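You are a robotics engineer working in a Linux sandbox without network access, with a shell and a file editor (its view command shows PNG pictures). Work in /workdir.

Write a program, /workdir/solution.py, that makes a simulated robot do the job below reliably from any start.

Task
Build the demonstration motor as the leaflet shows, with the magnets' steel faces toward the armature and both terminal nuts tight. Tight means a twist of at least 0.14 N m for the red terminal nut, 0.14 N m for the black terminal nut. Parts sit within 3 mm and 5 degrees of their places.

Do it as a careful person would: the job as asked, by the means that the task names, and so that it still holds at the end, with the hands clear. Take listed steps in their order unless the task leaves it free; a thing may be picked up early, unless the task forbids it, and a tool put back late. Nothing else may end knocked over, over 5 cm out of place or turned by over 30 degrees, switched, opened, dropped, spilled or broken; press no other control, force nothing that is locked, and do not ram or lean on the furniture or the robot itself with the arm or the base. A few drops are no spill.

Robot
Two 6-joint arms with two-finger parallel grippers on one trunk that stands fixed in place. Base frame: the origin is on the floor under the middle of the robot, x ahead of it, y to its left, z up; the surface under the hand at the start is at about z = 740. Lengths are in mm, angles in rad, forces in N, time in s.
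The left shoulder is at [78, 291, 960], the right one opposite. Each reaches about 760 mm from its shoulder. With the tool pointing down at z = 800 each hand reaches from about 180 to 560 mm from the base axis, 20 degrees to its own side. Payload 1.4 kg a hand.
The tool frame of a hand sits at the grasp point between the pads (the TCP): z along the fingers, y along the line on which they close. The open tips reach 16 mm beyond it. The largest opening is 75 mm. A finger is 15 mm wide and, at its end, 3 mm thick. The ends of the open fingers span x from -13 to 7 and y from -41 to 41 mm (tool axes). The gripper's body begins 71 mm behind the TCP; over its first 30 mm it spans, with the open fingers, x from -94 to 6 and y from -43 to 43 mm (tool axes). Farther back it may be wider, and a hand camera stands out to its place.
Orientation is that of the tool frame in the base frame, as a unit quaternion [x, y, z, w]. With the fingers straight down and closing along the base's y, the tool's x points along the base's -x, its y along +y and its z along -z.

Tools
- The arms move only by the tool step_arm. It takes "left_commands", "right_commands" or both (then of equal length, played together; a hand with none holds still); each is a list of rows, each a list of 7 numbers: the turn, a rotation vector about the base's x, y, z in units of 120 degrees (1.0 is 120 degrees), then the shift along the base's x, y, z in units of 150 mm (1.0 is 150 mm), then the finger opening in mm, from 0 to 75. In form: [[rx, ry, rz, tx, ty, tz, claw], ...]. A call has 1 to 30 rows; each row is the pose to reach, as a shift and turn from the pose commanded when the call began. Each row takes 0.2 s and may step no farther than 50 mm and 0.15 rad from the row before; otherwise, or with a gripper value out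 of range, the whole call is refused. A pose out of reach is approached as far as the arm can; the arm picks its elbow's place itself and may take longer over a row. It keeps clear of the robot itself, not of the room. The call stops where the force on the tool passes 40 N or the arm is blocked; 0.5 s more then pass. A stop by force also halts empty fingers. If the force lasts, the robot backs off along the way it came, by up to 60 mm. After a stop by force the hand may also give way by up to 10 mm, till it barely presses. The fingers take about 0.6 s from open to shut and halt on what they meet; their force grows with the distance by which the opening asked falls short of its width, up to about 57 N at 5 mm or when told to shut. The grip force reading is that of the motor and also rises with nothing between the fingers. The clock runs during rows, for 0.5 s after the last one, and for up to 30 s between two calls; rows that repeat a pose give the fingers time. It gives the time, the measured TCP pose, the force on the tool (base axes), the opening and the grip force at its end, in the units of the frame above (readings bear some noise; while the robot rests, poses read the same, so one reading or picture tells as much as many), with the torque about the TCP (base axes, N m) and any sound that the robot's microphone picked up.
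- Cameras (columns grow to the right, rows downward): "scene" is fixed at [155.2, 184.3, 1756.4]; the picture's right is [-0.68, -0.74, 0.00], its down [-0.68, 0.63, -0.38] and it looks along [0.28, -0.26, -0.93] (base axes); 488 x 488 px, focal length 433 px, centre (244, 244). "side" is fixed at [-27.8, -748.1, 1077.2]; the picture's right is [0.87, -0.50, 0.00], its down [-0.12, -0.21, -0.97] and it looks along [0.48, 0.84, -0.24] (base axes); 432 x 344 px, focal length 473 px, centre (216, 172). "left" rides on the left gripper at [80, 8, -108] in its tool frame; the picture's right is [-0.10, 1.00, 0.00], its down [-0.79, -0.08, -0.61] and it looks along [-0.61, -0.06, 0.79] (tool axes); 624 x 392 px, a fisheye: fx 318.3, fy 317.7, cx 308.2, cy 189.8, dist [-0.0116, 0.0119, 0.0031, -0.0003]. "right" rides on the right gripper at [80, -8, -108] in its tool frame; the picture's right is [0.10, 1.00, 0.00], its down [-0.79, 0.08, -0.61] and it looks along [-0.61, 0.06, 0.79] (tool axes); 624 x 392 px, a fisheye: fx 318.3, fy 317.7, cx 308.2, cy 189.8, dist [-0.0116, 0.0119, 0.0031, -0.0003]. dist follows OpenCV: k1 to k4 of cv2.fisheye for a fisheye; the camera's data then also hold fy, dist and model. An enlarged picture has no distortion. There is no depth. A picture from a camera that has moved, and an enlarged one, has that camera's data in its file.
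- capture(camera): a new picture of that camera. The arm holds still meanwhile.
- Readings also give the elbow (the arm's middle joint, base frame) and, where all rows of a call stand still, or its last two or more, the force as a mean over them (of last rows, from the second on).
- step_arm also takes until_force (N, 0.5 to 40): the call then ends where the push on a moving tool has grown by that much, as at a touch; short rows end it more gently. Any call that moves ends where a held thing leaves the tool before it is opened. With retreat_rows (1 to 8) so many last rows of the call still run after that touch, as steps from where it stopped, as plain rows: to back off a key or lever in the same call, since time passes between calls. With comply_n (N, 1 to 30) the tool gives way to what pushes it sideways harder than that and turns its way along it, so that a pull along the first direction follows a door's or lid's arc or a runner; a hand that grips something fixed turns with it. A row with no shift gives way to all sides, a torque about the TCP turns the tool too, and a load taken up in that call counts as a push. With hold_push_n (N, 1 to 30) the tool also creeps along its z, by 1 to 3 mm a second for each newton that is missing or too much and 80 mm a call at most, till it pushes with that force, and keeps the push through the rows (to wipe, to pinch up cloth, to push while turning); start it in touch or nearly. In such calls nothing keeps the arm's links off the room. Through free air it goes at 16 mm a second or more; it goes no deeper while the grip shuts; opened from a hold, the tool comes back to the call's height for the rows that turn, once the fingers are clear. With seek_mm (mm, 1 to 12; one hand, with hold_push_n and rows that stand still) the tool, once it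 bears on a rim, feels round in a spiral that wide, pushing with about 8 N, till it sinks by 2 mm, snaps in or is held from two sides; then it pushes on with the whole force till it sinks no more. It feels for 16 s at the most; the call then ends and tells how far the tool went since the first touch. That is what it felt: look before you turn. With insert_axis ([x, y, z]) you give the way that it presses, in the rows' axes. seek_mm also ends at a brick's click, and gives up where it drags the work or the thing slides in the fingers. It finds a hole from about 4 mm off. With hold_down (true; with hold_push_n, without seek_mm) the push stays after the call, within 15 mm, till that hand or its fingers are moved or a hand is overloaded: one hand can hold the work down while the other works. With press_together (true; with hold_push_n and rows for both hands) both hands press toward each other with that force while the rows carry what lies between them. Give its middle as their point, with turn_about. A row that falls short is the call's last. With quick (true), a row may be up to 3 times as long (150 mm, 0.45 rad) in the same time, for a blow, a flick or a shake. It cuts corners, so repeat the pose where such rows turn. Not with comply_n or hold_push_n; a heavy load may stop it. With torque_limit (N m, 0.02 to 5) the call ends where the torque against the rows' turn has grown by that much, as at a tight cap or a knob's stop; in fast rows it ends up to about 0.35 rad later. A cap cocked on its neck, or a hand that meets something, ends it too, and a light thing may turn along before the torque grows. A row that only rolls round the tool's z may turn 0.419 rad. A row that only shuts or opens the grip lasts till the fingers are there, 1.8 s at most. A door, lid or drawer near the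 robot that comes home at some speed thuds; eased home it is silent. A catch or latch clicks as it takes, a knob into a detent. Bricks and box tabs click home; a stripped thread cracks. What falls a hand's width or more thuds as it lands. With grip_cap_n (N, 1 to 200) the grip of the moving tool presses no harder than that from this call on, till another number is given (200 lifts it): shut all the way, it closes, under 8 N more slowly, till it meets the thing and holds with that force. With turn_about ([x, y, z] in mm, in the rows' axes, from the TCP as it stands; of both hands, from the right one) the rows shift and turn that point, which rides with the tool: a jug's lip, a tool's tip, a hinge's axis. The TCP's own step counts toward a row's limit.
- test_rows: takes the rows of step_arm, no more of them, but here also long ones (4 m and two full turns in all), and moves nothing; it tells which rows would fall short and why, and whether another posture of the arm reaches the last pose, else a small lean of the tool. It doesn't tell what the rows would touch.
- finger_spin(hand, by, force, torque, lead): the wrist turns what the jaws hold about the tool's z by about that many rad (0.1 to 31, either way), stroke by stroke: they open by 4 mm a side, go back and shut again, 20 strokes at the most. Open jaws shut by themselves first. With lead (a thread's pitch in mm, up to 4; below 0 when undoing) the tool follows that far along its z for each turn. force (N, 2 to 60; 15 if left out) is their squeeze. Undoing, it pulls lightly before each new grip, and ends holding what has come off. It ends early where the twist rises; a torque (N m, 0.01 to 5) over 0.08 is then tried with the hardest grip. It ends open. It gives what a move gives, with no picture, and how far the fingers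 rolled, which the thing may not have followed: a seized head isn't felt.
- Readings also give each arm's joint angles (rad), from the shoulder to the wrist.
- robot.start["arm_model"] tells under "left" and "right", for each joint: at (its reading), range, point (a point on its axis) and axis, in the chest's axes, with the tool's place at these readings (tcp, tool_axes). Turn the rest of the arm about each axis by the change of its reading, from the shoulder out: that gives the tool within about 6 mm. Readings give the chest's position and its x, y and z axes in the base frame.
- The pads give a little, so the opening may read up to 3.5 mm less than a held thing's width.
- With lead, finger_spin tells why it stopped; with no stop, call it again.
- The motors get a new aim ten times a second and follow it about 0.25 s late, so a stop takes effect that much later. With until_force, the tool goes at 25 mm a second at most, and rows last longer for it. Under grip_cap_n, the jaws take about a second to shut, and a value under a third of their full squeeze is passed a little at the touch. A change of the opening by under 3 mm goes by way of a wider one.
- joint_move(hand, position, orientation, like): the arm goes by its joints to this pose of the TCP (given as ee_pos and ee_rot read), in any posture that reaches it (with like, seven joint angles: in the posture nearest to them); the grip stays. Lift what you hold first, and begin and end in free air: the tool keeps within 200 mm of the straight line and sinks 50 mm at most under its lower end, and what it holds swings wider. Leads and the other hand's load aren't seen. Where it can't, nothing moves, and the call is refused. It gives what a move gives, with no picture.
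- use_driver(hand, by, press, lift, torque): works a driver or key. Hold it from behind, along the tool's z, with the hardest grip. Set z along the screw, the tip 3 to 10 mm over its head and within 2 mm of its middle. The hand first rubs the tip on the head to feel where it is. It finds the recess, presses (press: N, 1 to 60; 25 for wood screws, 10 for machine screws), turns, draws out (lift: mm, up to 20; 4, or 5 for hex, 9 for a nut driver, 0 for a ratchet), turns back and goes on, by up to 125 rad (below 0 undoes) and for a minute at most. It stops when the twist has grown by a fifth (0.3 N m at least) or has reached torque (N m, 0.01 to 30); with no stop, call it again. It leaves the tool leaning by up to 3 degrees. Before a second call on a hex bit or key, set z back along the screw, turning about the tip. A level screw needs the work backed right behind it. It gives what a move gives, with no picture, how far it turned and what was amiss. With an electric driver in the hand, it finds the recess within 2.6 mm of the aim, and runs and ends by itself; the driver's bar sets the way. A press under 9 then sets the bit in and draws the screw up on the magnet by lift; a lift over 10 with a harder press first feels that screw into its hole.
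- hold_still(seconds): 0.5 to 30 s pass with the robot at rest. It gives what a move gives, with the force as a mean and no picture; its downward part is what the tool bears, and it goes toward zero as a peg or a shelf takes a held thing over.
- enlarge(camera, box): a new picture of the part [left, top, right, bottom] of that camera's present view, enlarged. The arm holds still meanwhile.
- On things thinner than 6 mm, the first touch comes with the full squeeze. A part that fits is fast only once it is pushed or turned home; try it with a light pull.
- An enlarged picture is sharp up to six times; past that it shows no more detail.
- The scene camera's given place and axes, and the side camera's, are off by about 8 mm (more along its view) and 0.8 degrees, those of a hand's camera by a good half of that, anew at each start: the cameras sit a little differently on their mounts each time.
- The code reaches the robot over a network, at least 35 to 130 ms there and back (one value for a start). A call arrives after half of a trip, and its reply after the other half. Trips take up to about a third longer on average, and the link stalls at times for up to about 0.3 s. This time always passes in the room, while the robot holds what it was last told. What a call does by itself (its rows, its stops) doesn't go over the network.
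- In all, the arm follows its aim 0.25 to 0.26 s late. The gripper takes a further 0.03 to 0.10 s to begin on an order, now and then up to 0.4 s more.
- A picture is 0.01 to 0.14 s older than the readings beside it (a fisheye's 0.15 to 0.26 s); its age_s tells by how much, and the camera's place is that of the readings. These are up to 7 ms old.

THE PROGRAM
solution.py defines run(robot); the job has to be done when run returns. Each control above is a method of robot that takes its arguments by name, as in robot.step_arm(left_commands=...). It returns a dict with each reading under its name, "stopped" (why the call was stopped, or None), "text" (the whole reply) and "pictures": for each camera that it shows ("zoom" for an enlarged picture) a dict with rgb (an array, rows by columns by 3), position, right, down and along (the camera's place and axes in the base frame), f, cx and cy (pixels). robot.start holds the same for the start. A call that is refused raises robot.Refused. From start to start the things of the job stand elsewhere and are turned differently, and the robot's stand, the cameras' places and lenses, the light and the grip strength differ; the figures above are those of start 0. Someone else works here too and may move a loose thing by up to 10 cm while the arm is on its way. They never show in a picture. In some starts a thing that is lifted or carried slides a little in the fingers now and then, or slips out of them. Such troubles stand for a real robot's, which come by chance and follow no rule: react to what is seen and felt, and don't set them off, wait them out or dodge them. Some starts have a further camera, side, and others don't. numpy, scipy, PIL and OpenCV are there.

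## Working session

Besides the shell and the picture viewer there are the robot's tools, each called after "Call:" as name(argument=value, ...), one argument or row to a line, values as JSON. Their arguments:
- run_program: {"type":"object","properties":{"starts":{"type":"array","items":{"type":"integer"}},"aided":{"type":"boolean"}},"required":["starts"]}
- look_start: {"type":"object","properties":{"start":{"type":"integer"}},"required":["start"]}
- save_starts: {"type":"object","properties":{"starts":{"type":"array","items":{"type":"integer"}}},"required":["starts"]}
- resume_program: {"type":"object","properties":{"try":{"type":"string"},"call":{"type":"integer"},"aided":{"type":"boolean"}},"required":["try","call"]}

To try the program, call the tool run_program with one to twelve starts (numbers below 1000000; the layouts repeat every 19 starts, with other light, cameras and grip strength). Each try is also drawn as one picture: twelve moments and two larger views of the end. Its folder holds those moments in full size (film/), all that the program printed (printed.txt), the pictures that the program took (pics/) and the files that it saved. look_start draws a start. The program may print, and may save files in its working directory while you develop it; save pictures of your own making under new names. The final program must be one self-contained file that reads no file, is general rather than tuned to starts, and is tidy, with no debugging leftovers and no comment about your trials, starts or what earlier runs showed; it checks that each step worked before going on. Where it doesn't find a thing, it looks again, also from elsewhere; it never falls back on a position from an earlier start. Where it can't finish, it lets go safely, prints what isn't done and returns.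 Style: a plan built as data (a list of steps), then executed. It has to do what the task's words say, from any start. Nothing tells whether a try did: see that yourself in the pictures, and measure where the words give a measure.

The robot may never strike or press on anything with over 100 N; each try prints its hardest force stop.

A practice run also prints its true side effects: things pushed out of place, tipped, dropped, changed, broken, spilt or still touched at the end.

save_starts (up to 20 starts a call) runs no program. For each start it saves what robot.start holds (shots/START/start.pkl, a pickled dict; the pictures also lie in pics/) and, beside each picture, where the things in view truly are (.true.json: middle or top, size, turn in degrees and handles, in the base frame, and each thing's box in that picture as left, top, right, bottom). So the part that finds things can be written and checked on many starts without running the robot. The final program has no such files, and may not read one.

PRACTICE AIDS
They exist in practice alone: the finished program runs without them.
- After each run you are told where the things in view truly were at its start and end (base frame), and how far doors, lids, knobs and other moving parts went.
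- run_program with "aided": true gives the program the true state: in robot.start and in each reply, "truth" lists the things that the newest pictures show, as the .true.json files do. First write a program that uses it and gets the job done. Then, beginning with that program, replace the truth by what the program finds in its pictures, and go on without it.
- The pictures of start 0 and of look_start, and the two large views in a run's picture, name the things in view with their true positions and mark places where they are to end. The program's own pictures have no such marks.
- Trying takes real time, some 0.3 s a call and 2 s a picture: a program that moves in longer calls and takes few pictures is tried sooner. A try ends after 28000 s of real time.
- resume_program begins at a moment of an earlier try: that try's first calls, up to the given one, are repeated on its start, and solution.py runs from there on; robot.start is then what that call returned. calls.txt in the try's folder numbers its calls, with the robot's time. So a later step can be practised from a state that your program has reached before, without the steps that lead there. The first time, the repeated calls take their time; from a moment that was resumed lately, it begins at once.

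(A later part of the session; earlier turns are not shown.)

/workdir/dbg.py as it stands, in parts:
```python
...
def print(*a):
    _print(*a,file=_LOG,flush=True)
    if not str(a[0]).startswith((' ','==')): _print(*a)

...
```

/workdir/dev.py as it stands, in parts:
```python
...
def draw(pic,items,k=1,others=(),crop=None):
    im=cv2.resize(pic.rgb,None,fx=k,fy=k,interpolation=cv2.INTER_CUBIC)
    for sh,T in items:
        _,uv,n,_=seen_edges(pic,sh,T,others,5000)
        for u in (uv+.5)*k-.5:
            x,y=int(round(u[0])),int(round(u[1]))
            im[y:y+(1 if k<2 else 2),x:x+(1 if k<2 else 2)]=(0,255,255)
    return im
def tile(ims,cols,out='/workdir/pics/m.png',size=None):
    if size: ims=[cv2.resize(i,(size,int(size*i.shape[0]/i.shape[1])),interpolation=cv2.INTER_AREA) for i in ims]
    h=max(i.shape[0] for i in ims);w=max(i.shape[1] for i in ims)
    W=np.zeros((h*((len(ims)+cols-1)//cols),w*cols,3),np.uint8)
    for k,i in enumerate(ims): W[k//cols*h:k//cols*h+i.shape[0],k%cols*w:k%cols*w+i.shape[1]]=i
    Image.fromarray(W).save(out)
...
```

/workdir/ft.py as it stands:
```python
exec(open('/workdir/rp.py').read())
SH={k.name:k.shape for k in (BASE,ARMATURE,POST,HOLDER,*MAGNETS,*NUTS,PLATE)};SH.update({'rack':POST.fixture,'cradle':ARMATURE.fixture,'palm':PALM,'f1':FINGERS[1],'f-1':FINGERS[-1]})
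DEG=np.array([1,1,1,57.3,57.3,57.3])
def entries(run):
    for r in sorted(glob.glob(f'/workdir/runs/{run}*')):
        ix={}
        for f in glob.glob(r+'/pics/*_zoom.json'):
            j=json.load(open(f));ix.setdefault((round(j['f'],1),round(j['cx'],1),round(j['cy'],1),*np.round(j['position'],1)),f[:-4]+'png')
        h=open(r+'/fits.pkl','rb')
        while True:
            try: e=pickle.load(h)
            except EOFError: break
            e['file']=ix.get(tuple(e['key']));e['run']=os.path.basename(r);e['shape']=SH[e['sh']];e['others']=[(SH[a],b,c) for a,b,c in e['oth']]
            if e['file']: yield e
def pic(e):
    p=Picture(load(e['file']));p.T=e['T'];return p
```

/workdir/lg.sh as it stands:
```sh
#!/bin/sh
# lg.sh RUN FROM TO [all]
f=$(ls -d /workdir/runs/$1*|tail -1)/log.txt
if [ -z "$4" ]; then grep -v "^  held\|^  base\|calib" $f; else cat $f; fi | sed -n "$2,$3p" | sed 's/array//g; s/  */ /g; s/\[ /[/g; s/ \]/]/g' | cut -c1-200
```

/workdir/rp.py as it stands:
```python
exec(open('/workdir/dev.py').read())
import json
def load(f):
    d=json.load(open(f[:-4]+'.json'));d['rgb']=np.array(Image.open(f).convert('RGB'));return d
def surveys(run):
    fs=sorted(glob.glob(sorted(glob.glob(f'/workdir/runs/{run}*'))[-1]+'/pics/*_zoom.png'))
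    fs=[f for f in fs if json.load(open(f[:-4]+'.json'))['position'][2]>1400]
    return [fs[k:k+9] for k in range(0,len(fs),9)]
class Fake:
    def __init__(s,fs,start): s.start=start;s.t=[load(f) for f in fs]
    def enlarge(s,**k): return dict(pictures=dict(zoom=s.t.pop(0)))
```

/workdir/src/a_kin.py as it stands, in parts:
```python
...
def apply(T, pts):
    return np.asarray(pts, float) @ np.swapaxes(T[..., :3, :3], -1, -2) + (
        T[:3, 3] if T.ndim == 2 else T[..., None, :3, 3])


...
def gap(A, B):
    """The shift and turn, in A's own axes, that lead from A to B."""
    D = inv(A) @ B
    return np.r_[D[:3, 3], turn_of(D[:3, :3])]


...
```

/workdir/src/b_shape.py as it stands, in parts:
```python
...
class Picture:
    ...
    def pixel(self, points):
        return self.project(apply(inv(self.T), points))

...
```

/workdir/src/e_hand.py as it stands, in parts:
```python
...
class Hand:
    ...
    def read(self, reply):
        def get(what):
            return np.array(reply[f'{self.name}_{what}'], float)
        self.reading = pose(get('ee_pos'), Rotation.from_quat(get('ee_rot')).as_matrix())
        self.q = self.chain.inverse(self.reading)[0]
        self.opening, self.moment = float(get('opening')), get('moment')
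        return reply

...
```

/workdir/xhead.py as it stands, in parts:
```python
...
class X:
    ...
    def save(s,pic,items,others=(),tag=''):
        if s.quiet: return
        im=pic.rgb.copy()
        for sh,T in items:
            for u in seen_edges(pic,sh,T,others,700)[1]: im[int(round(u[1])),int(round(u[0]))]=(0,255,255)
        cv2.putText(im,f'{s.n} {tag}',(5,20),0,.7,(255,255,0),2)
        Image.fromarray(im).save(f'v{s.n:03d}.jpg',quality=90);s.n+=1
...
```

```bash
cd /workdir; cp solution.py data/sol028.py; sed -n '/== screw the black/,$p' runs/028_start43/log.txt | grep -v "^  held\|^  base" | sed 's/array//g; s/  */ /g; s/\[ /[/g; s/ \]/]/g' | cut -c1-150 | head -80
```

```text
== screw the black nut tight on the minus stud c231 t389 cpu33
 part v63 w0.70 s0.72 n82 (([552.9, -177.9, 740.4]), ([-0.5, 2. , 0.4, -0.1, -0. , -0.1]))
 took black nut right z[-0. 0. -1.] w19.6 op18.9 cost0.5 final True slack[-0.3 -0. 1.6 -0. 0. -0.] t405
 ins lean[-8.5 8.5] at[0.5 -0.2] rot[-0.1 -0.5 0.9] sunk4.6
 ins lean[-8.5 8.5] at[0.4 -0.3] rot[-0.3 -0.1 0.5] sunk5.1
 OFFER black nut [-8.5 8.5] True
 seat v69 w0.63 s0.65 n82 (([0.2, -0.1, -0.6, -0.3, -0.3, 0.]), True)
 nut v72 w0.60 s0.72 n82 [399.8 27.4 790.3] tool [399.1 31.6 838.3] z0.0
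 nut v74 w0.52 s0.62 n82 [399.8 27.7 790.6] tool [400. 27.2 790.9] z0.0
 st0 True Mz0.06 op19.1 [-2.7 0.4 -1.6] turned 0.0
 st1 True Mz0.00 op19.0 [-2. 2.3 -1.6] turned 1.6
 st2 True Mz0.04 op19.1 [-1.5 0.7 -0.5] turned 3.1
 nut v76 w0.51 s0.61 n82 [400.2 28.1 790.9] tool [399.1 27.9 790.2] z0.0
 st3 True Mz0.04 op19.2 [-0.5 -0.5 0.8] turned 4.7
 st4 True Mz0.02 op18.9 [-0.7 -0.5 0.5] turned 6.3
 st5 True Mz0.06 op19.1 [-1.8 0.3 -0.4] turned 7.8
 nut v78 w0.55 s0.65 n82 [399.9 28.5 790.5] tool [399.1 28. 791.4] z-1.0
 st6 True Mz0.04 op19.2 [-0.9 0.4 1.1] turned 9.4
 st7 True Mz0.04 op19.2 [-1.2 -0. 0.] turned 10.9
 st8 True Mz-0.04 op19.1 [-1.4 -0.2 0.5] turned 12.5
 nut v80 w0.56 s0.67 n82 [400.2 28.5 790.8] tool [399.4 29.9 790.3] z-1.5
 st9 True Mz0.02 op18.8 [-0.7 -1.1 0.1] turned 14.1
 st10 True Mz0.04 op18.9 [-0.6 0.9 0.5] turned 15.6
 st11 True Mz-0.03 op18.7 [-2.5 0.3 0.1] turned 17.2
 nut v82 w0.48 s0.57 n82 [399.9 27.9 790.6] tool [400.7 29. 791.4] z-0.8
 st12 True Mz0.08 op18.7 [-0.8 -1. 1.1] turned 18.8
 st13 True Mz0.05 op18.9 [-3.1 0.8 -0.7] turned 20.3
 st14 True Mz0.02 op18.9 [-1.8 0.3 1.8] turned 21.9
 nut v84 w0.51 s0.61 n82 [400.2 29.1 790.4] tool [400.8 26.5 789.9] z-3.2
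 st15 True Mz0.04 op18.6 [-0. -0. -0.1] turned 23.5
 st16 True Mz0.04 op18.6 [0.5 -1.8 0.7] turned 25.0
 st17 True Mz0.01 op19.0 [-2.2 -0.1 0.] turned 26.6
 nut v86 w0.50 s0.59 n82 [400. 28.7 790.3] tool [401.4 28.3 789.2] z-3.6
 st18 True Mz0.03 op18.9 [-1.5 -0.3 1.1] turned 28.2
 st19 True Mz0.02 op18.9 [-2.2 -0.4 1.6] turned 29.7
 st20 True Mz0.05 op19.0 [-0.5 -0.7 0.4] turned 31.3
 nut v88 w0.51 s0.61 n82 [400. 28.5 790.3] tool [399.9 28.5 789.5] z-3.8
 st21 True Mz0.01 op18.8 [-1.9 -0.5 -0.6] turned 32.9
 st22 True Mz0.05 op18.9 [-1.4 0.7 -0.2] turned 34.4
 st23 True Mz0.08 op18.9 [-1.1 -0.4 1.5] turned 36.0
 nut v90 w0.51 s0.62 n82 [400.1 28.8 790.8] tool [400. 29.2 791.] z-3.9
 STOP stopped in row 6 (left hand): the torque grew by the amount asked; the commanded pose is now the measured one
 st24 False Mz0.02 op19.2 [-0.9 -0.7 1.3] turned 37.5
 nut v92 w0.46 s0.55 n82 [400.3 28.9 790.7] tool [400.2 29.1 790.9] z-4.9
 tw 0.06 Mz 0.10 yaw -113.1 [400.6 29.2 790.5] op18.2
 tw 0.12 Mz 0.10 yaw -116.7 [400.1 28.6 790.6] op18.2
 tw 0.18 Mz 0.08 yaw -119.9 [400.4 28.9 790.4] op18.2
 tw 0.24 Mz 0.10 yaw -123.5 [400.8 29.2 790.6] op18.2
 tw 0.30 Mz 0.25 yaw -126.4 [400.7 29.2 790.5] op18.2
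 tw 0.36 Mz 0.23 yaw -129.7 [400.5 29. 790.5] op18.2
 tw 0.42 Mz 0.18 yaw -133.0 [400.3 28.8 790.5] op18.2
 tw 0.48 Mz 0.34 yaw -136.4 [401. 29.9 790.4] op18.2
 nut v95 w0.53 s0.63 n82 [399.6 29.3 790.8] tool [400.5 30.5 830.2] z-3.6
== screw the red nut tight on the plus stud c360 t724 cpu37
 part v96 w0.65 s0.76 n82 (([562.1, -329.3, 740.5]), ([0. , 0.7, 0.5, 0. , -0. , -0.1]))
 took red nut right z[0. -0. -1.] w19.6 op18.9 cost0.4 final True slack[0.2 0. 1. -0. 0.1 0.] t741
 down err [2.2 1.1 3.3]
 ins lean[12. 0.] at[-0.5 0.8] rot[0.8 -0. -0.4] sunk4.0
 ins lean[12. 0.] at[-0.2 0.9] rot[0.4 0.1 -0.3] sunk4.2
 OFFER red nut [12. 0.] True
 seat v102 w0.61 s0.80 n82 (([-0.3, -0.5, -0.3, -0.8, 0.2, 0.5]), True)
 nut v105 w0.66 s0.82 n82 [411.9 -61. 790.5] tool [414.3 -60.6 838.3] z0.0
 nut v107 w0.50 s0.68 n82 [411.2 -61. 790.4] tool [410.9 -60.7 789.3] z0.0
 st0 True Mz0.01 op19.3 [1.3 0.2 -1.3] turned 0.0
 st1 True Mz0.04 op19.3 [-0.3 1.5 -1.7] turned 1.6
 st2 True Mz-0.01 op19.0 [1.2 0.5 -0.1] turned 3.1
 nut v109 w0.52 s0.69 n82 [411. -61.8 791.9] tool [409.9 -60.5 789.4] z-0.6
 st3 True Mz0.08 op18.9 [-0.5 3.1 -2.5] turned 4.7
 st4 True Mz0.03 op19.1 [1.4 1.8 -1.4] turned 6.3
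 st5 True Mz-0.02 op19.3 [1.2 1.4 -1.7] turned 7.8
 nut v111 w0.52 s0.73 n82 [412.1 -60.7 790.8] tool [411.2 -61.7 792.6] z-1.2
 st6 True Mz0.00 op18.7 [0.9 -0.7 -0.7] turned 9.4
 st7 True Mz0.02 op19.1 [0.2 0.7 -2.7] turned 10.9
 st8 True Mz0.04 op18.8 [0.9 -0.4 -0.8] turned 12.5
 nut v113 w0.53 s0.73 n82 [411.6 -61.2 790.7] tool [413.7 -61.4 791.1] z-1.2
 st9 True Mz0.06 op19.0 [0.1 2.5 -3.2] turned 14.1
 st10 True Mz0.03 op19.0 [-0.2 1.1 -0.7] turned 15.6
 st11 True Mz0.08 op18.8 [0.2 1.6 -0.6] turned 17.2
 nut v115 w0.53 s0.72 n82 [410.6 -61.6 790.4] tool [409.9 -63.2 789.8] z-1.5
 st12 True Mz0.05 op18.7 [1. 2.3 -0.1] turned 18.7
```

```bash
cd /workdir; ls -l --time-style=full-iso runs/028*/v000.jpg runs/028*/log.txt | awk '{print substr($7,1,5),$9}' | tr '\n' ' '; echo; for r in runs/028*; do echo $r; awk '/^   st/{last=$1" "$2" "$3} /^   tw/{if($2=="0.06"){printf "\n%s |",last;y0=$6}; printf " %s(%.1f)",$4,($2-0.06)*57.3-(y0-$6+720)%360} /^screw/{printf "\n%s",$0} /^== screw|^== take/{printf "\n%s",$0}' $r/log.txt | cut -c1-200; echo; done
```

```text
18:10 runs/028_start43/log.txt 17:38 runs/028_start43/v000.jpg 18:21 runs/028_start44/log.txt 17:38 runs/028_start44/v000.jpg 18:45 runs/028_start45/log.txt 17:38 runs/028_start45/v000.jpg 18:15 runs/028_start46/log.txt 17:39 runs/028_start46/v000.jpg 17:45 runs/028_start47/log.txt 17:38 runs/028_start47/v000.jpg 18:11 runs/028_start48/log.txt 17:39 runs/028_start48/v000.jpg 
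runs/028_start43

== screw the black nut tight on the minus stud c231 t389 cpu33
st24 False Mz0.02 | 0.10(0.0) 0.10(-0.2) 0.08(0.1) 0.10(-0.1) 0.25(0.5) 0.23(0.6) 0.18(0.7) 0.34(0.8)
== screw the red nut tight on the plus stud c360 t724 cpu37
st24 False Mz-0.02 | 0.08(0.0) 0.11(0.2) 0.11(0.6) 0.13(0.5) 0.17(0.9) 0.24(0.7) 0.19(0.8) 0.17(1.1) 0.24(1.1) 0.26(1.5) 0.28(1.5)
== take the hands clear c492 t1061 cpu42

runs/028_start44

== screw the black nut tight on the minus stud c389 t743 cpu43
screw the black nut tight on the minus stud: the black nut is not where it was
st24 False Mz-0.03 | 0.12(0.0) 0.14(-0.1) 0.10(0.1) 0.08(-0.4) 0.20(-0.0) 0.17(0.2) 0.19(0.1) 0.21(0.7) 0.23(0.6) 0.26(0.9) 0.27(1.1)
screw the black nut tight on the minus stud: the black nut is not down on its brush holder
st0 False Mz-0.06 | 0.27(0.0) 0.38(0.5) 0.51(0.8)
== screw the red nut tight on the plus stud c572 t1122 cpu54
st24 False Mz0.00 | 0.09(0.0) 0.17(-0.1) 0.14(0.5) 0.13(0.3) 0.21(0.7) 0.20(0.8) 0.26(0.9) 0.27(1.0)
== take the hands clear c705 t1460 cpu59

runs/028_start45

== screw the black nut tight on the minus stud c1164 t1889 cpu110
st24 False Mz0.00 | 0.13(0.0) 0.11(-0.2) 0.14(-0.2) 0.19(0.3) 0.19(0.2) 0.16(0.8) 0.26(0.7) 0.29(1.2) 0.22(1.1)
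== screw the red nut tight on the plus stud c1293 t2227 cpu115
st24 False Mz-0.03 | 0.06(0.0) 0.11(0.3) 0.15(0.4) 0.19(0.5) 0.14(1.0) 0.16(0.9) 0.22(0.9) 0.20(1.3) 0.22(1.3) 0.29(1.6) 0.36(1.8)
== take the hands clear c1424 t2564 cpu121

runs/028_start46

== screw the black nut tight on the minus stud c276 t524 cpu41
st24 False Mz-0.06 | 0.09(0.0) 0.19(-0.4) 0.12(0.3) 0.17(0.0) 0.16(0.4) 0.22(0.7) 0.26(0.9) 0.27(0.8)
screw the black nut tight on the minus stud: the black nut is not down on its brush holder
st0 False Mz-0.04 | 0.25(0.0) 0.39(0.0) 0.33(0.2)
== screw the red nut tight on the plus stud c439 t905 cpu49
st24 False Mz0.01 | 0.13(0.0) 0.11(0.3) 0.17(0.5) 0.27(1.0) 0.20(1.0) 0.24(0.9) 0.23(1.0) 0.27(1.4)
== take the hands clear c566 t1250 cpu55

runs/028_start47

runs/028_start48

== screw the black nut tight on the minus stud c292 t497 cpu40
st24 False Mz0.00 | 0.15(0.0) 0.19(0.6) 0.12(0.4) 0.21(0.7) 0.27(0.9) 0.21(1.2) 0.23(1.3) 0.29(1.5)
== screw the red nut tight on the plus stud c419 t815 cpu44
st24 False Mz0.01 | 0.11(0.0) 0.12(0.1) 0.14(0.5) 0.17(0.5) 0.15(0.7) 0.18(0.8) 0.26(1.2) 0.23(1.5) 0.30(1.7)
== take the hands clear c551 t1143 cpu49
```

```bash
cd /workdir; grep -h SOUND runs/028*/log.txt | sort | uniq -c | cut -c1-150; grep -h "travel lag" runs/028*/log.txt | head -8 | tr '\n' ' '; echo; grep -h OFFER runs/028*/log.txt | sed 's/ *OFFER //; s/red //; s/blue //; s/black //; s/\[ *0\. *0\.\]/flat/; s/\[.*\]/lean/' | sort | uniq -c; ./lg.sh 028_start44 13 40 a;
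```

```text
  travel lag [ -3.7   5.3 -13. ]   travel lag [ -4.3   3.4 -14.8]   travel lag [ -3.9   3.4 -11.2] 
      1 armature flat False
      5 armature flat True
      3 brush holder lean False
     10 brush holder lean True
     17 magnet lean False
     43 magnet lean True
      1 nut lean False
     10 nut lean True
      5 post flat False
      9 post flat True
     11 post lean False
      2 post lean True
 drag right 47.2 [370. -60.] 33
 base v10 w0.84 s0.90 n420 [-0.8 1.2 -0.3 -0.1 0.2 0.]
 base v11 w0.84 s0.89 n420 [1.9 -3.3 0.5 0.1 -0. -0.5]
== stand a post in the slot by the studs c61 t88 cpu22
 part v12 w0.78 s0.84 n116 (([465.4, 179.2, 744.5]), ([-0.6, -1.8, 0.5, -0.1, 0.5, -1.3]))
 took post left z[0.3 0. -1.] w7.9 op6.9 cost0.2 final True slack[0.9 0. 1.8 0. -0.1 0.] t108
 held v13 w0.51 s0.51 n83 [0.3 -0.7 -0.3 0.1 0.2 -0.1] op6.8 0.51 0.60
 base v14 w0.77 s0.82 n420 [-1.5 -1.1 0.2 0. 0.1 -0.1]
 down err [0.6 2.6 16.4]
 held v15 w0.51 s0.51 n83 [0.1 0.1 -0. 0. 0.1 -0.] op6.8 0.51 0.64
 base v16 w0.78 s0.83 n420 [-1. -0.2 -1. 0.1 0.1 -0.1]
 ins lean[0. 0.] at[2. 1.5] rot[-0.4 -0.9 0.4] sunk-21.3
 ins lean[0. 0.] at[1.9 -1.1] rot[-0.3 -1.3 0.4] sunk-21.3
 OFFER post [0. 0.] False
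 down err [0.9 0.6 16.]
 held v17 w0.57 s0.57 n83 [-0. 0.1 -0. -0.1 0.1 -0.1] op6.8 0.57 0.56
 base v18 w0.74 s0.80 n420 [-0.3 -0.2 -1.2 0.1 0.2 0.]
 ins lean[7. 5.] at[-0.9 -9.3] rot[-3.2 0.6 -0.1] sunk-21.4
 ins lean[7. 5.] at[-1.1 -10.5] rot[-2.7 0. -0.2] sunk-21.3
 OFFER post [7. 5.] False
 down err [1.5 -2.7 16.7]
 held v19 w0.55 s0.55 n84 [0.2 0.1 -0.2 -0.2 0. -0.] op6.8 0.55 0.65
 base v20 w0.79 s0.84 n420 [3.6 1.3 -0.9 0.3 -0. 0.2]
 ins lean[-7. -5.] at[1.2 -4.2] rot[-1.5 -1.1 0.2] sunk-20.6
 ins lean[-7. -5.] at[1.4 -5.6] rot[-1.4 -0.8 -0.] sunk-20.6
 OFFER post [-7. -5.] False
 down err [1.1 -0.6 16.4]
 held v21 w0.60 s0.60 n84 [0.2 -0. -0.3 -0. 0. -0.1] op6.8 0.60 0.67
```

```bash
cd /workdir; sed -n '/== stand the blue/,$p' runs/028_start45/log.txt | grep -v "^  held\|^  base" | sed 's/array//g; s/  */ /g; s/\[ /[/g; s/ \]/]/g' | cut -c1-150 | head -32; grep "seat v" runs/028_start45/log.txt | sed 's/array//g; s/  */ /g; s/\[ /[/g; s/ \]/]/g' | cut -c1-100 | tail -22 | head -8
```

```text
== stand the blue magnet at S c125 t193 cpu28
 part v33 w0.65 s0.73 n233 (([405.1, -306.7, 739.6]), ([-2.2, 0.6, -0.4, 0.4, -0.1, 2.1]))
 took blue magnet right z[0.1 -0.2 -1.] w35.6 op35.7 cost0.6 final True slack[-0.5 0. 1.1 0. -0.1 0.] t219
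 ins lean[-5. 7.] at[0.1 -0.6] rot[-0.9 -0.3 0.5] sunk11.3
 ins lean[-5. 7.] at[0. 0.4] rot[-0.3 -0.1 0.3] sunk11.7
 OFFER blue magnet [-5. 7.] True
 seat v39 w0.62 s0.76 n175 (([-0.6, 4.9, -0.7, 4.4, 0.1, 0.1]), False)
 seat v41 w0.70 s0.83 n303 (([-5. , -6.4, -3.9, -4.7, 0.8, -1.]), False)
 part v42 w0.62 s0.75 n189 (([340.8, -28. , 751.]), ([6. , 1.7, 2.1, 2.8, -1.2, 1.5]))
 took blue magnet right z[0.1 -0.3 -1.] w35.6 op35.7 cost1.0 final True slack[-0.2 0. -0.2 0. -0.1 0.] t258
 ins lean[-5. 7.] at[0.8 -2.1] rot[-0.9 -0.3 0.3] sunk10.8
 ins lean[-5. 7.] at[1.2 -1.] rot[-0.7 -0.5 0.4] sunk11.3
 OFFER blue magnet [-5. 7.] True
 seat v48 w0.63 s0.77 n175 (([-0.5, 4.8, -0.7, 4.4, 0.1, 0.2]), False)
 seat v50 w0.72 s0.86 n303 (([-5. , -6.3, -4.1, -4.5, 0.6, -0.9]), False)
 part v51 w0.65 s0.77 n167 (([340.3, -26.6, 749.8]), ([5.7, 0.1, 1.2, 1.6, -0.2, 1.2]))
 took blue magnet right z[0.1 -0.3 -1.] w35.6 op35.3 cost1.2 final True slack[-0.1 0. 0.1 0. -0.2 -0.] t296
 ins lean[-5. 7.] at[-0.3 -0.2] rot[-0.9 -0.1 0.3] sunk12.1
 ins lean[-5. 7.] at[-0.4 0.8] rot[-0.6 0. 0.4] sunk12.9
 OFFER blue magnet [-5. 7.] True
 seat v57 w0.74 s0.88 n139 (([0.2, 0.2, -4.2, 1.1, 0.3, 0.3]), False)
 seat v59 w0.70 s0.84 n305 (([-5.7, -1.9, -1.2, -1.4, 0.6, -1.]), False)
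 part v60 w0.64 s0.77 n169 (([339.6, -26.5, 750.2]), ([6. , 0.3, 1.6, 1.7, -0.4, 1.2]))
 took blue magnet right z[0.1 -0.2 -1.] w35.6 op35.4 cost1.2 final True slack[0.1 0. 0.3 0. -0.2 0.] t333
 ins lean[-5. 7.] at[-0.1 0.1] rot[-0.5 -0.3 0.4] sunk11.7
 ins lean[-5. 7.] at[-0.4 1.2] rot[-0.2 -0.2 0.1] sunk12.6
 OFFER blue magnet [-5. 7.] True
 seat v66 w0.67 s0.79 n178 (([1.4, 4.5, -0.8, 4.6, -1.4, 0.9]), False)
 seat v68 w0.70 s0.85 n306 (([-6.7, -6.4, -3.6, -4.8, 2.2, -1.4]), False)
 part v69 w0.63 s0.76 n192 (([340.4, -27.6, 751.3]), ([5.5, 1.3, 2.4, 2.7, -0.9, 1.4]))
 took blue magnet right z[0.1 -0.3 -1.] w35.6 op35.7 cost1.0 final True slack[-0.7 0. 1.6 0. -0.2 0.] t371
 ins lean[-5. 7.] at[0.6 -2.3] rot[-1.2 -0.3 0.2] sunk10.4
 seat v277 w0.69 s0.83 n305 (([-5.7, -2. , -1.1, -1.6, 0.7, -1.]), False)
 seat v284 w0.72 s0.87 n142 (([0. , 0.4, -4.1, 1.1, -0. , 0.4]), False)
 seat v286 w0.70 s0.84 n304 (([-6. , -1.9, -1. , -1.5, 1. , -1.]), False)
 seat v293 w0.64 s0.84 n155 (([0.3, 0.2, -4.2, 1.2, 0.4, 0.2]), False)
 seat v296 w0.72 s0.84 n305 (([-5.2, -3.9, -1. , -1.5, 0.7, -1.]), False)
 seat v303 w0.56 s0.76 n177 (([-0.9, 2.4, -2.9, 3. , 1.5, -0.4]), False)
 seat v305 w0.69 s0.84 n305 (([-4.4, -4.1, -2.1, -3.3, -0.5, -0.5]), False)
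 seat v312 w0.60 s0.80 n161 (([0.1, 0.4, -4.1, 1.1, 0.2, 0.4]), False)
```

```bash
cd /workdir; python3 - <<'E'
from PIL import Image
W=Image.new('RGB',(1350,900))
for k,(r,n) in enumerate((('44',12),('44',13),('44',15),('45',36),('45',39),('45',41))): W.paste(Image.open(f'runs/028_start{r}/v{n:03d}.jpg').resize((450,450),Image.LANCZOS),(k%3*450,k//3*450))
W.save('pics/m.png')
E
sed -n '/== stand the blue/,$p' runs/028_start45/log.txt | sed 's/array//g; s/  */ /g; s/\[ /[/g; s/ \]/]/g' | cut -c1-150 | sed -n 4,14p
```

```text
 held v34 w0.79 s0.79 n249 [0.4 -0.5 -0.5 -0. -0.2 0.1] op35.7 0.79 0.81
 base v35 w0.71 s0.76 n337 [-1.6 1.2 -0. 0.1 0.2 0.1]
 held v36 w0.84 s0.84 n215 [0.5 -0.2 -0.7 -0. -0.1 0.] op35.7 0.84 0.86
 base v37 w0.73 s0.80 n305 [0.3 -1.1 0.2 -0. -0.4 -0.3]
 ins lean[-5. 7.] at[0.1 -0.6] rot[-0.9 -0.3 0.5] sunk11.3
 ins lean[-5. 7.] at[0. 0.4] rot[-0.3 -0.1 0.3] sunk11.7
 OFFER blue magnet [-5. 7.] True
 base v38 w0.68 s0.73 n420 [0.4 -0.2 0.7 0. -0.1 0.2]
 seat v39 w0.62 s0.76 n175 (([-0.6, 4.9, -0.7, 4.4, 0.1, 0.1]), False)
 base v40 w0.80 s0.86 n369 [-0.2 -0.4 0.6 0.1 0. -0.1]
 seat v41 w0.70 s0.83 n303 (([-5. , -6.4, -3.9, -4.7, 0.8, -1.]), False)
```

View /workdir/pics/m.png

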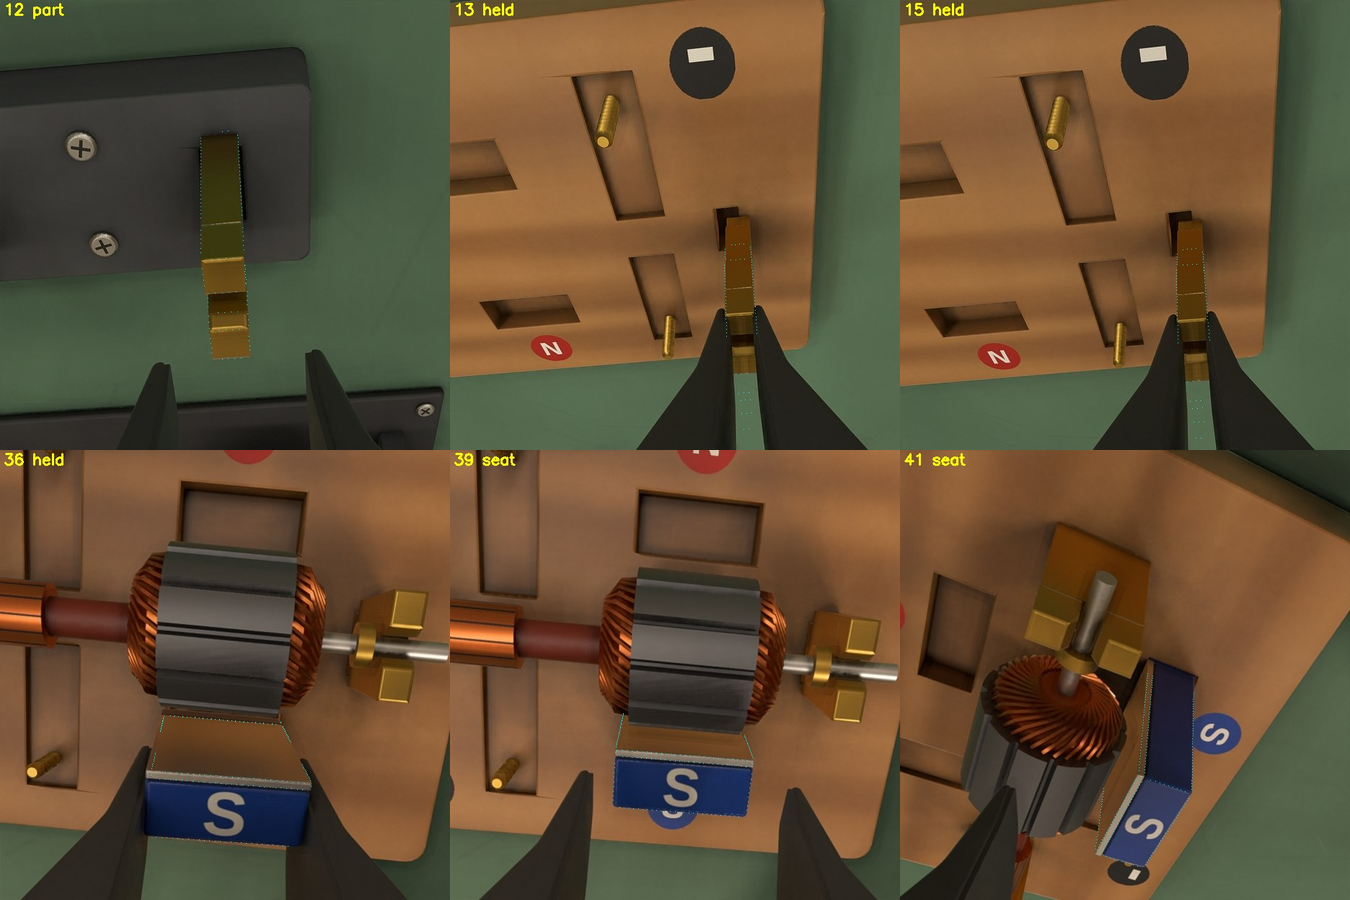

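```bash
cd /workdir; cat > t13.py <<'E'
exec(open('/workdir/ft.py').read())
ims=[];base=None
for e in entries('028_start45'):
    if e['v']>42: break
    if e['who']=='sight_base': base=e['out']
    if e['who']=='sight_seat' and e['v'] in(39,41) and e['cov'][0,0]<2:
        p=pic(e);sh=e['shape'];T=e['start']
        print(e['v'],e['share'],gap(T,e['out'])*DEG)
        uv=p.pixel(apply(T,sh.corners));lo=(uv.min(0)-15).astype(int).clip(0);hi=(uv.max(0)+15).astype(int);k=int(640/(hi-lo).max())+1
        im=draw(p,[(sh,T)],k,e['others']);ims.append(im[lo[1]*k:hi[1]*k,lo[0]*k:hi[0]*k])
tile(ims,2)
E
python3 t13.py
```

```text
39 0.6995282173156738 [-0.04  0.58 -0.51  0.36 -0.45  0.34]
41 0.49367114901542664 [ 0.2  -1.04 -1.58 -0.6  -0.18 -0.01]
```

View /workdir/pics/m.png

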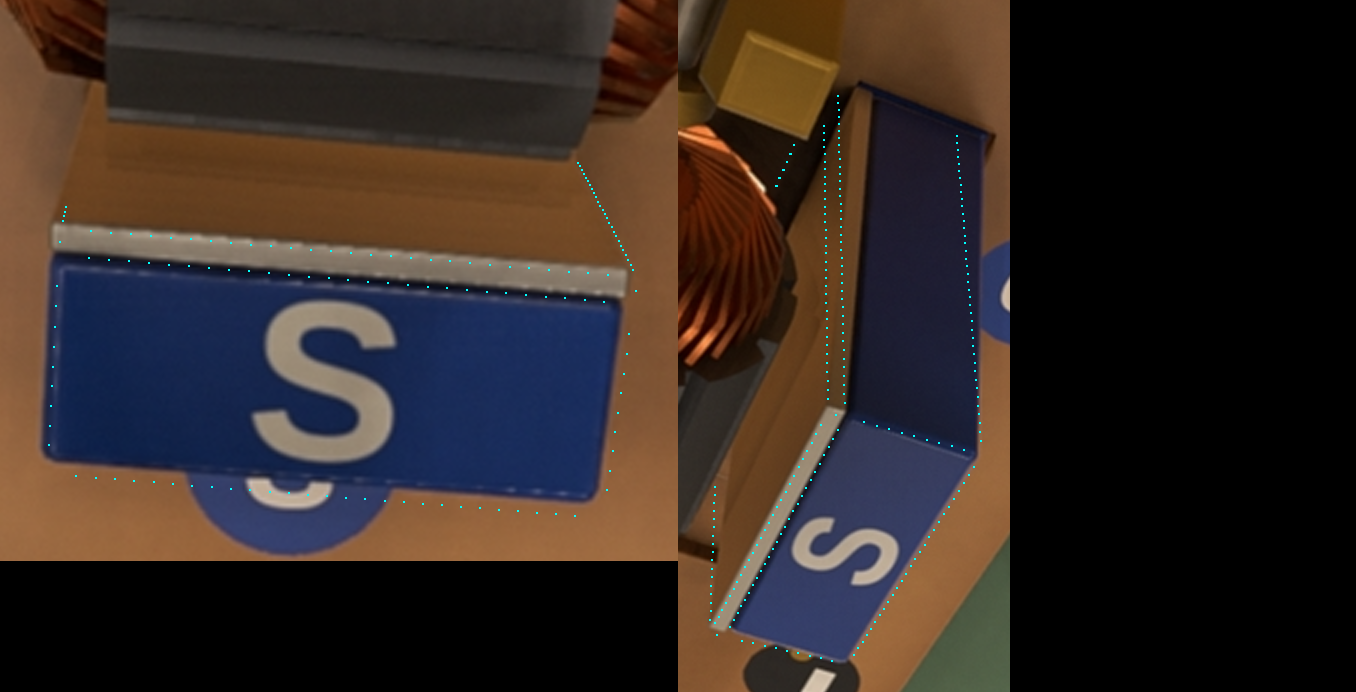

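```bash
cd /workdir; ls; wc -l src/*.py; cat mk.sh
```

```text
__pycache__
an4.py
an7.py
cal.pkl
cal1.py
cal2.py
cal3.py
cal4.py
cal5.py
cal7.pkl
data
dbg.py
dev.py
ed.py
exp1.py
exp2.py
exp3.py
exp4.py
exp7.py
exphead.py
fing.py
fing2.py
ft.py
geo.py
lay.py
lg.sh
mk.sh
mont.py
parts1.py
pics
rect.py
replay.py
rp.py
runs
shots
solution.py
src
start0
t1.py
t10.py
t11.py
t12.py
t13.py
t2.out
t2.py
t3.py
t4.py
t5.py
t6.py
t7.py
t8.py
t8b.py
t9.py
vm.py
x5.py
x6.py
x7.py
x8.py
xa.py
xhead.py
xr.py
   159 src/a_kin.py
   379 src/b_shape.py
   192 src/c_parts.py
   133 src/d_calib.py
    38 src/d_relief.py
   162 src/d_search.py
   279 src/e_hand.py
   193 src/f_plan.py
   203 src/g_bench.py
   447 src/h_work.py
    59 src/i_run.py
  2244 total
#!/bin/sh
# mk.sh: final build; mk.sh d: with debug log
cd /workdir && cat src/*.py > solution.py && { [ -z "$1" ] || cat dbg.py >> solution.py; } && python3 -m py_compile solution.py
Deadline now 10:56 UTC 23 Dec
Run 012: magnet pocket 8 deep OK. seek_mm=9 (push 6) seated magnet 2/3 from 2-3mm off. Dead band systematic (reversal up->down: +2-3mm outward, z lag 3.5). Vertical stiffness ~0.4N/mm. Left arm would not go down at (230,0) (keeps clear of robot) -> use test_rows / model the stand. Post left the fingers during many taps/spirals (cause unknown).
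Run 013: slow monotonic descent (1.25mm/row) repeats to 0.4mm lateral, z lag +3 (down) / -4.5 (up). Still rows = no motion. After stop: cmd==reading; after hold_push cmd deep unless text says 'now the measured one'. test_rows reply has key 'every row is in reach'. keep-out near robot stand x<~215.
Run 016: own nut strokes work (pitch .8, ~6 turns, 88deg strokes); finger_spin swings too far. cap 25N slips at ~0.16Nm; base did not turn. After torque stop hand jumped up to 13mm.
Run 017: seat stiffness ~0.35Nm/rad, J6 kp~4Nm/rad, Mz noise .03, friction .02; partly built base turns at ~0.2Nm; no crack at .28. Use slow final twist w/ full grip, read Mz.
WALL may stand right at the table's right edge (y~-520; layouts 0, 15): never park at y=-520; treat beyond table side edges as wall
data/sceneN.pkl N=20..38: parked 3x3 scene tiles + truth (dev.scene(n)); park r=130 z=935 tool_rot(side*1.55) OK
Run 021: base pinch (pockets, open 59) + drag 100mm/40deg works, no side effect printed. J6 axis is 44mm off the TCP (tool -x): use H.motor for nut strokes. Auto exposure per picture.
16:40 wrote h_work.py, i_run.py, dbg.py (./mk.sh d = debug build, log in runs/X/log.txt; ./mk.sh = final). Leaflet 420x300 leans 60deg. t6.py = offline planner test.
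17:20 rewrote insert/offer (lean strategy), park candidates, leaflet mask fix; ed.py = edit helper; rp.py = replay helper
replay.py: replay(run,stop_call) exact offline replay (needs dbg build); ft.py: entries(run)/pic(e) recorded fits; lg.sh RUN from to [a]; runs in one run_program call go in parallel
```

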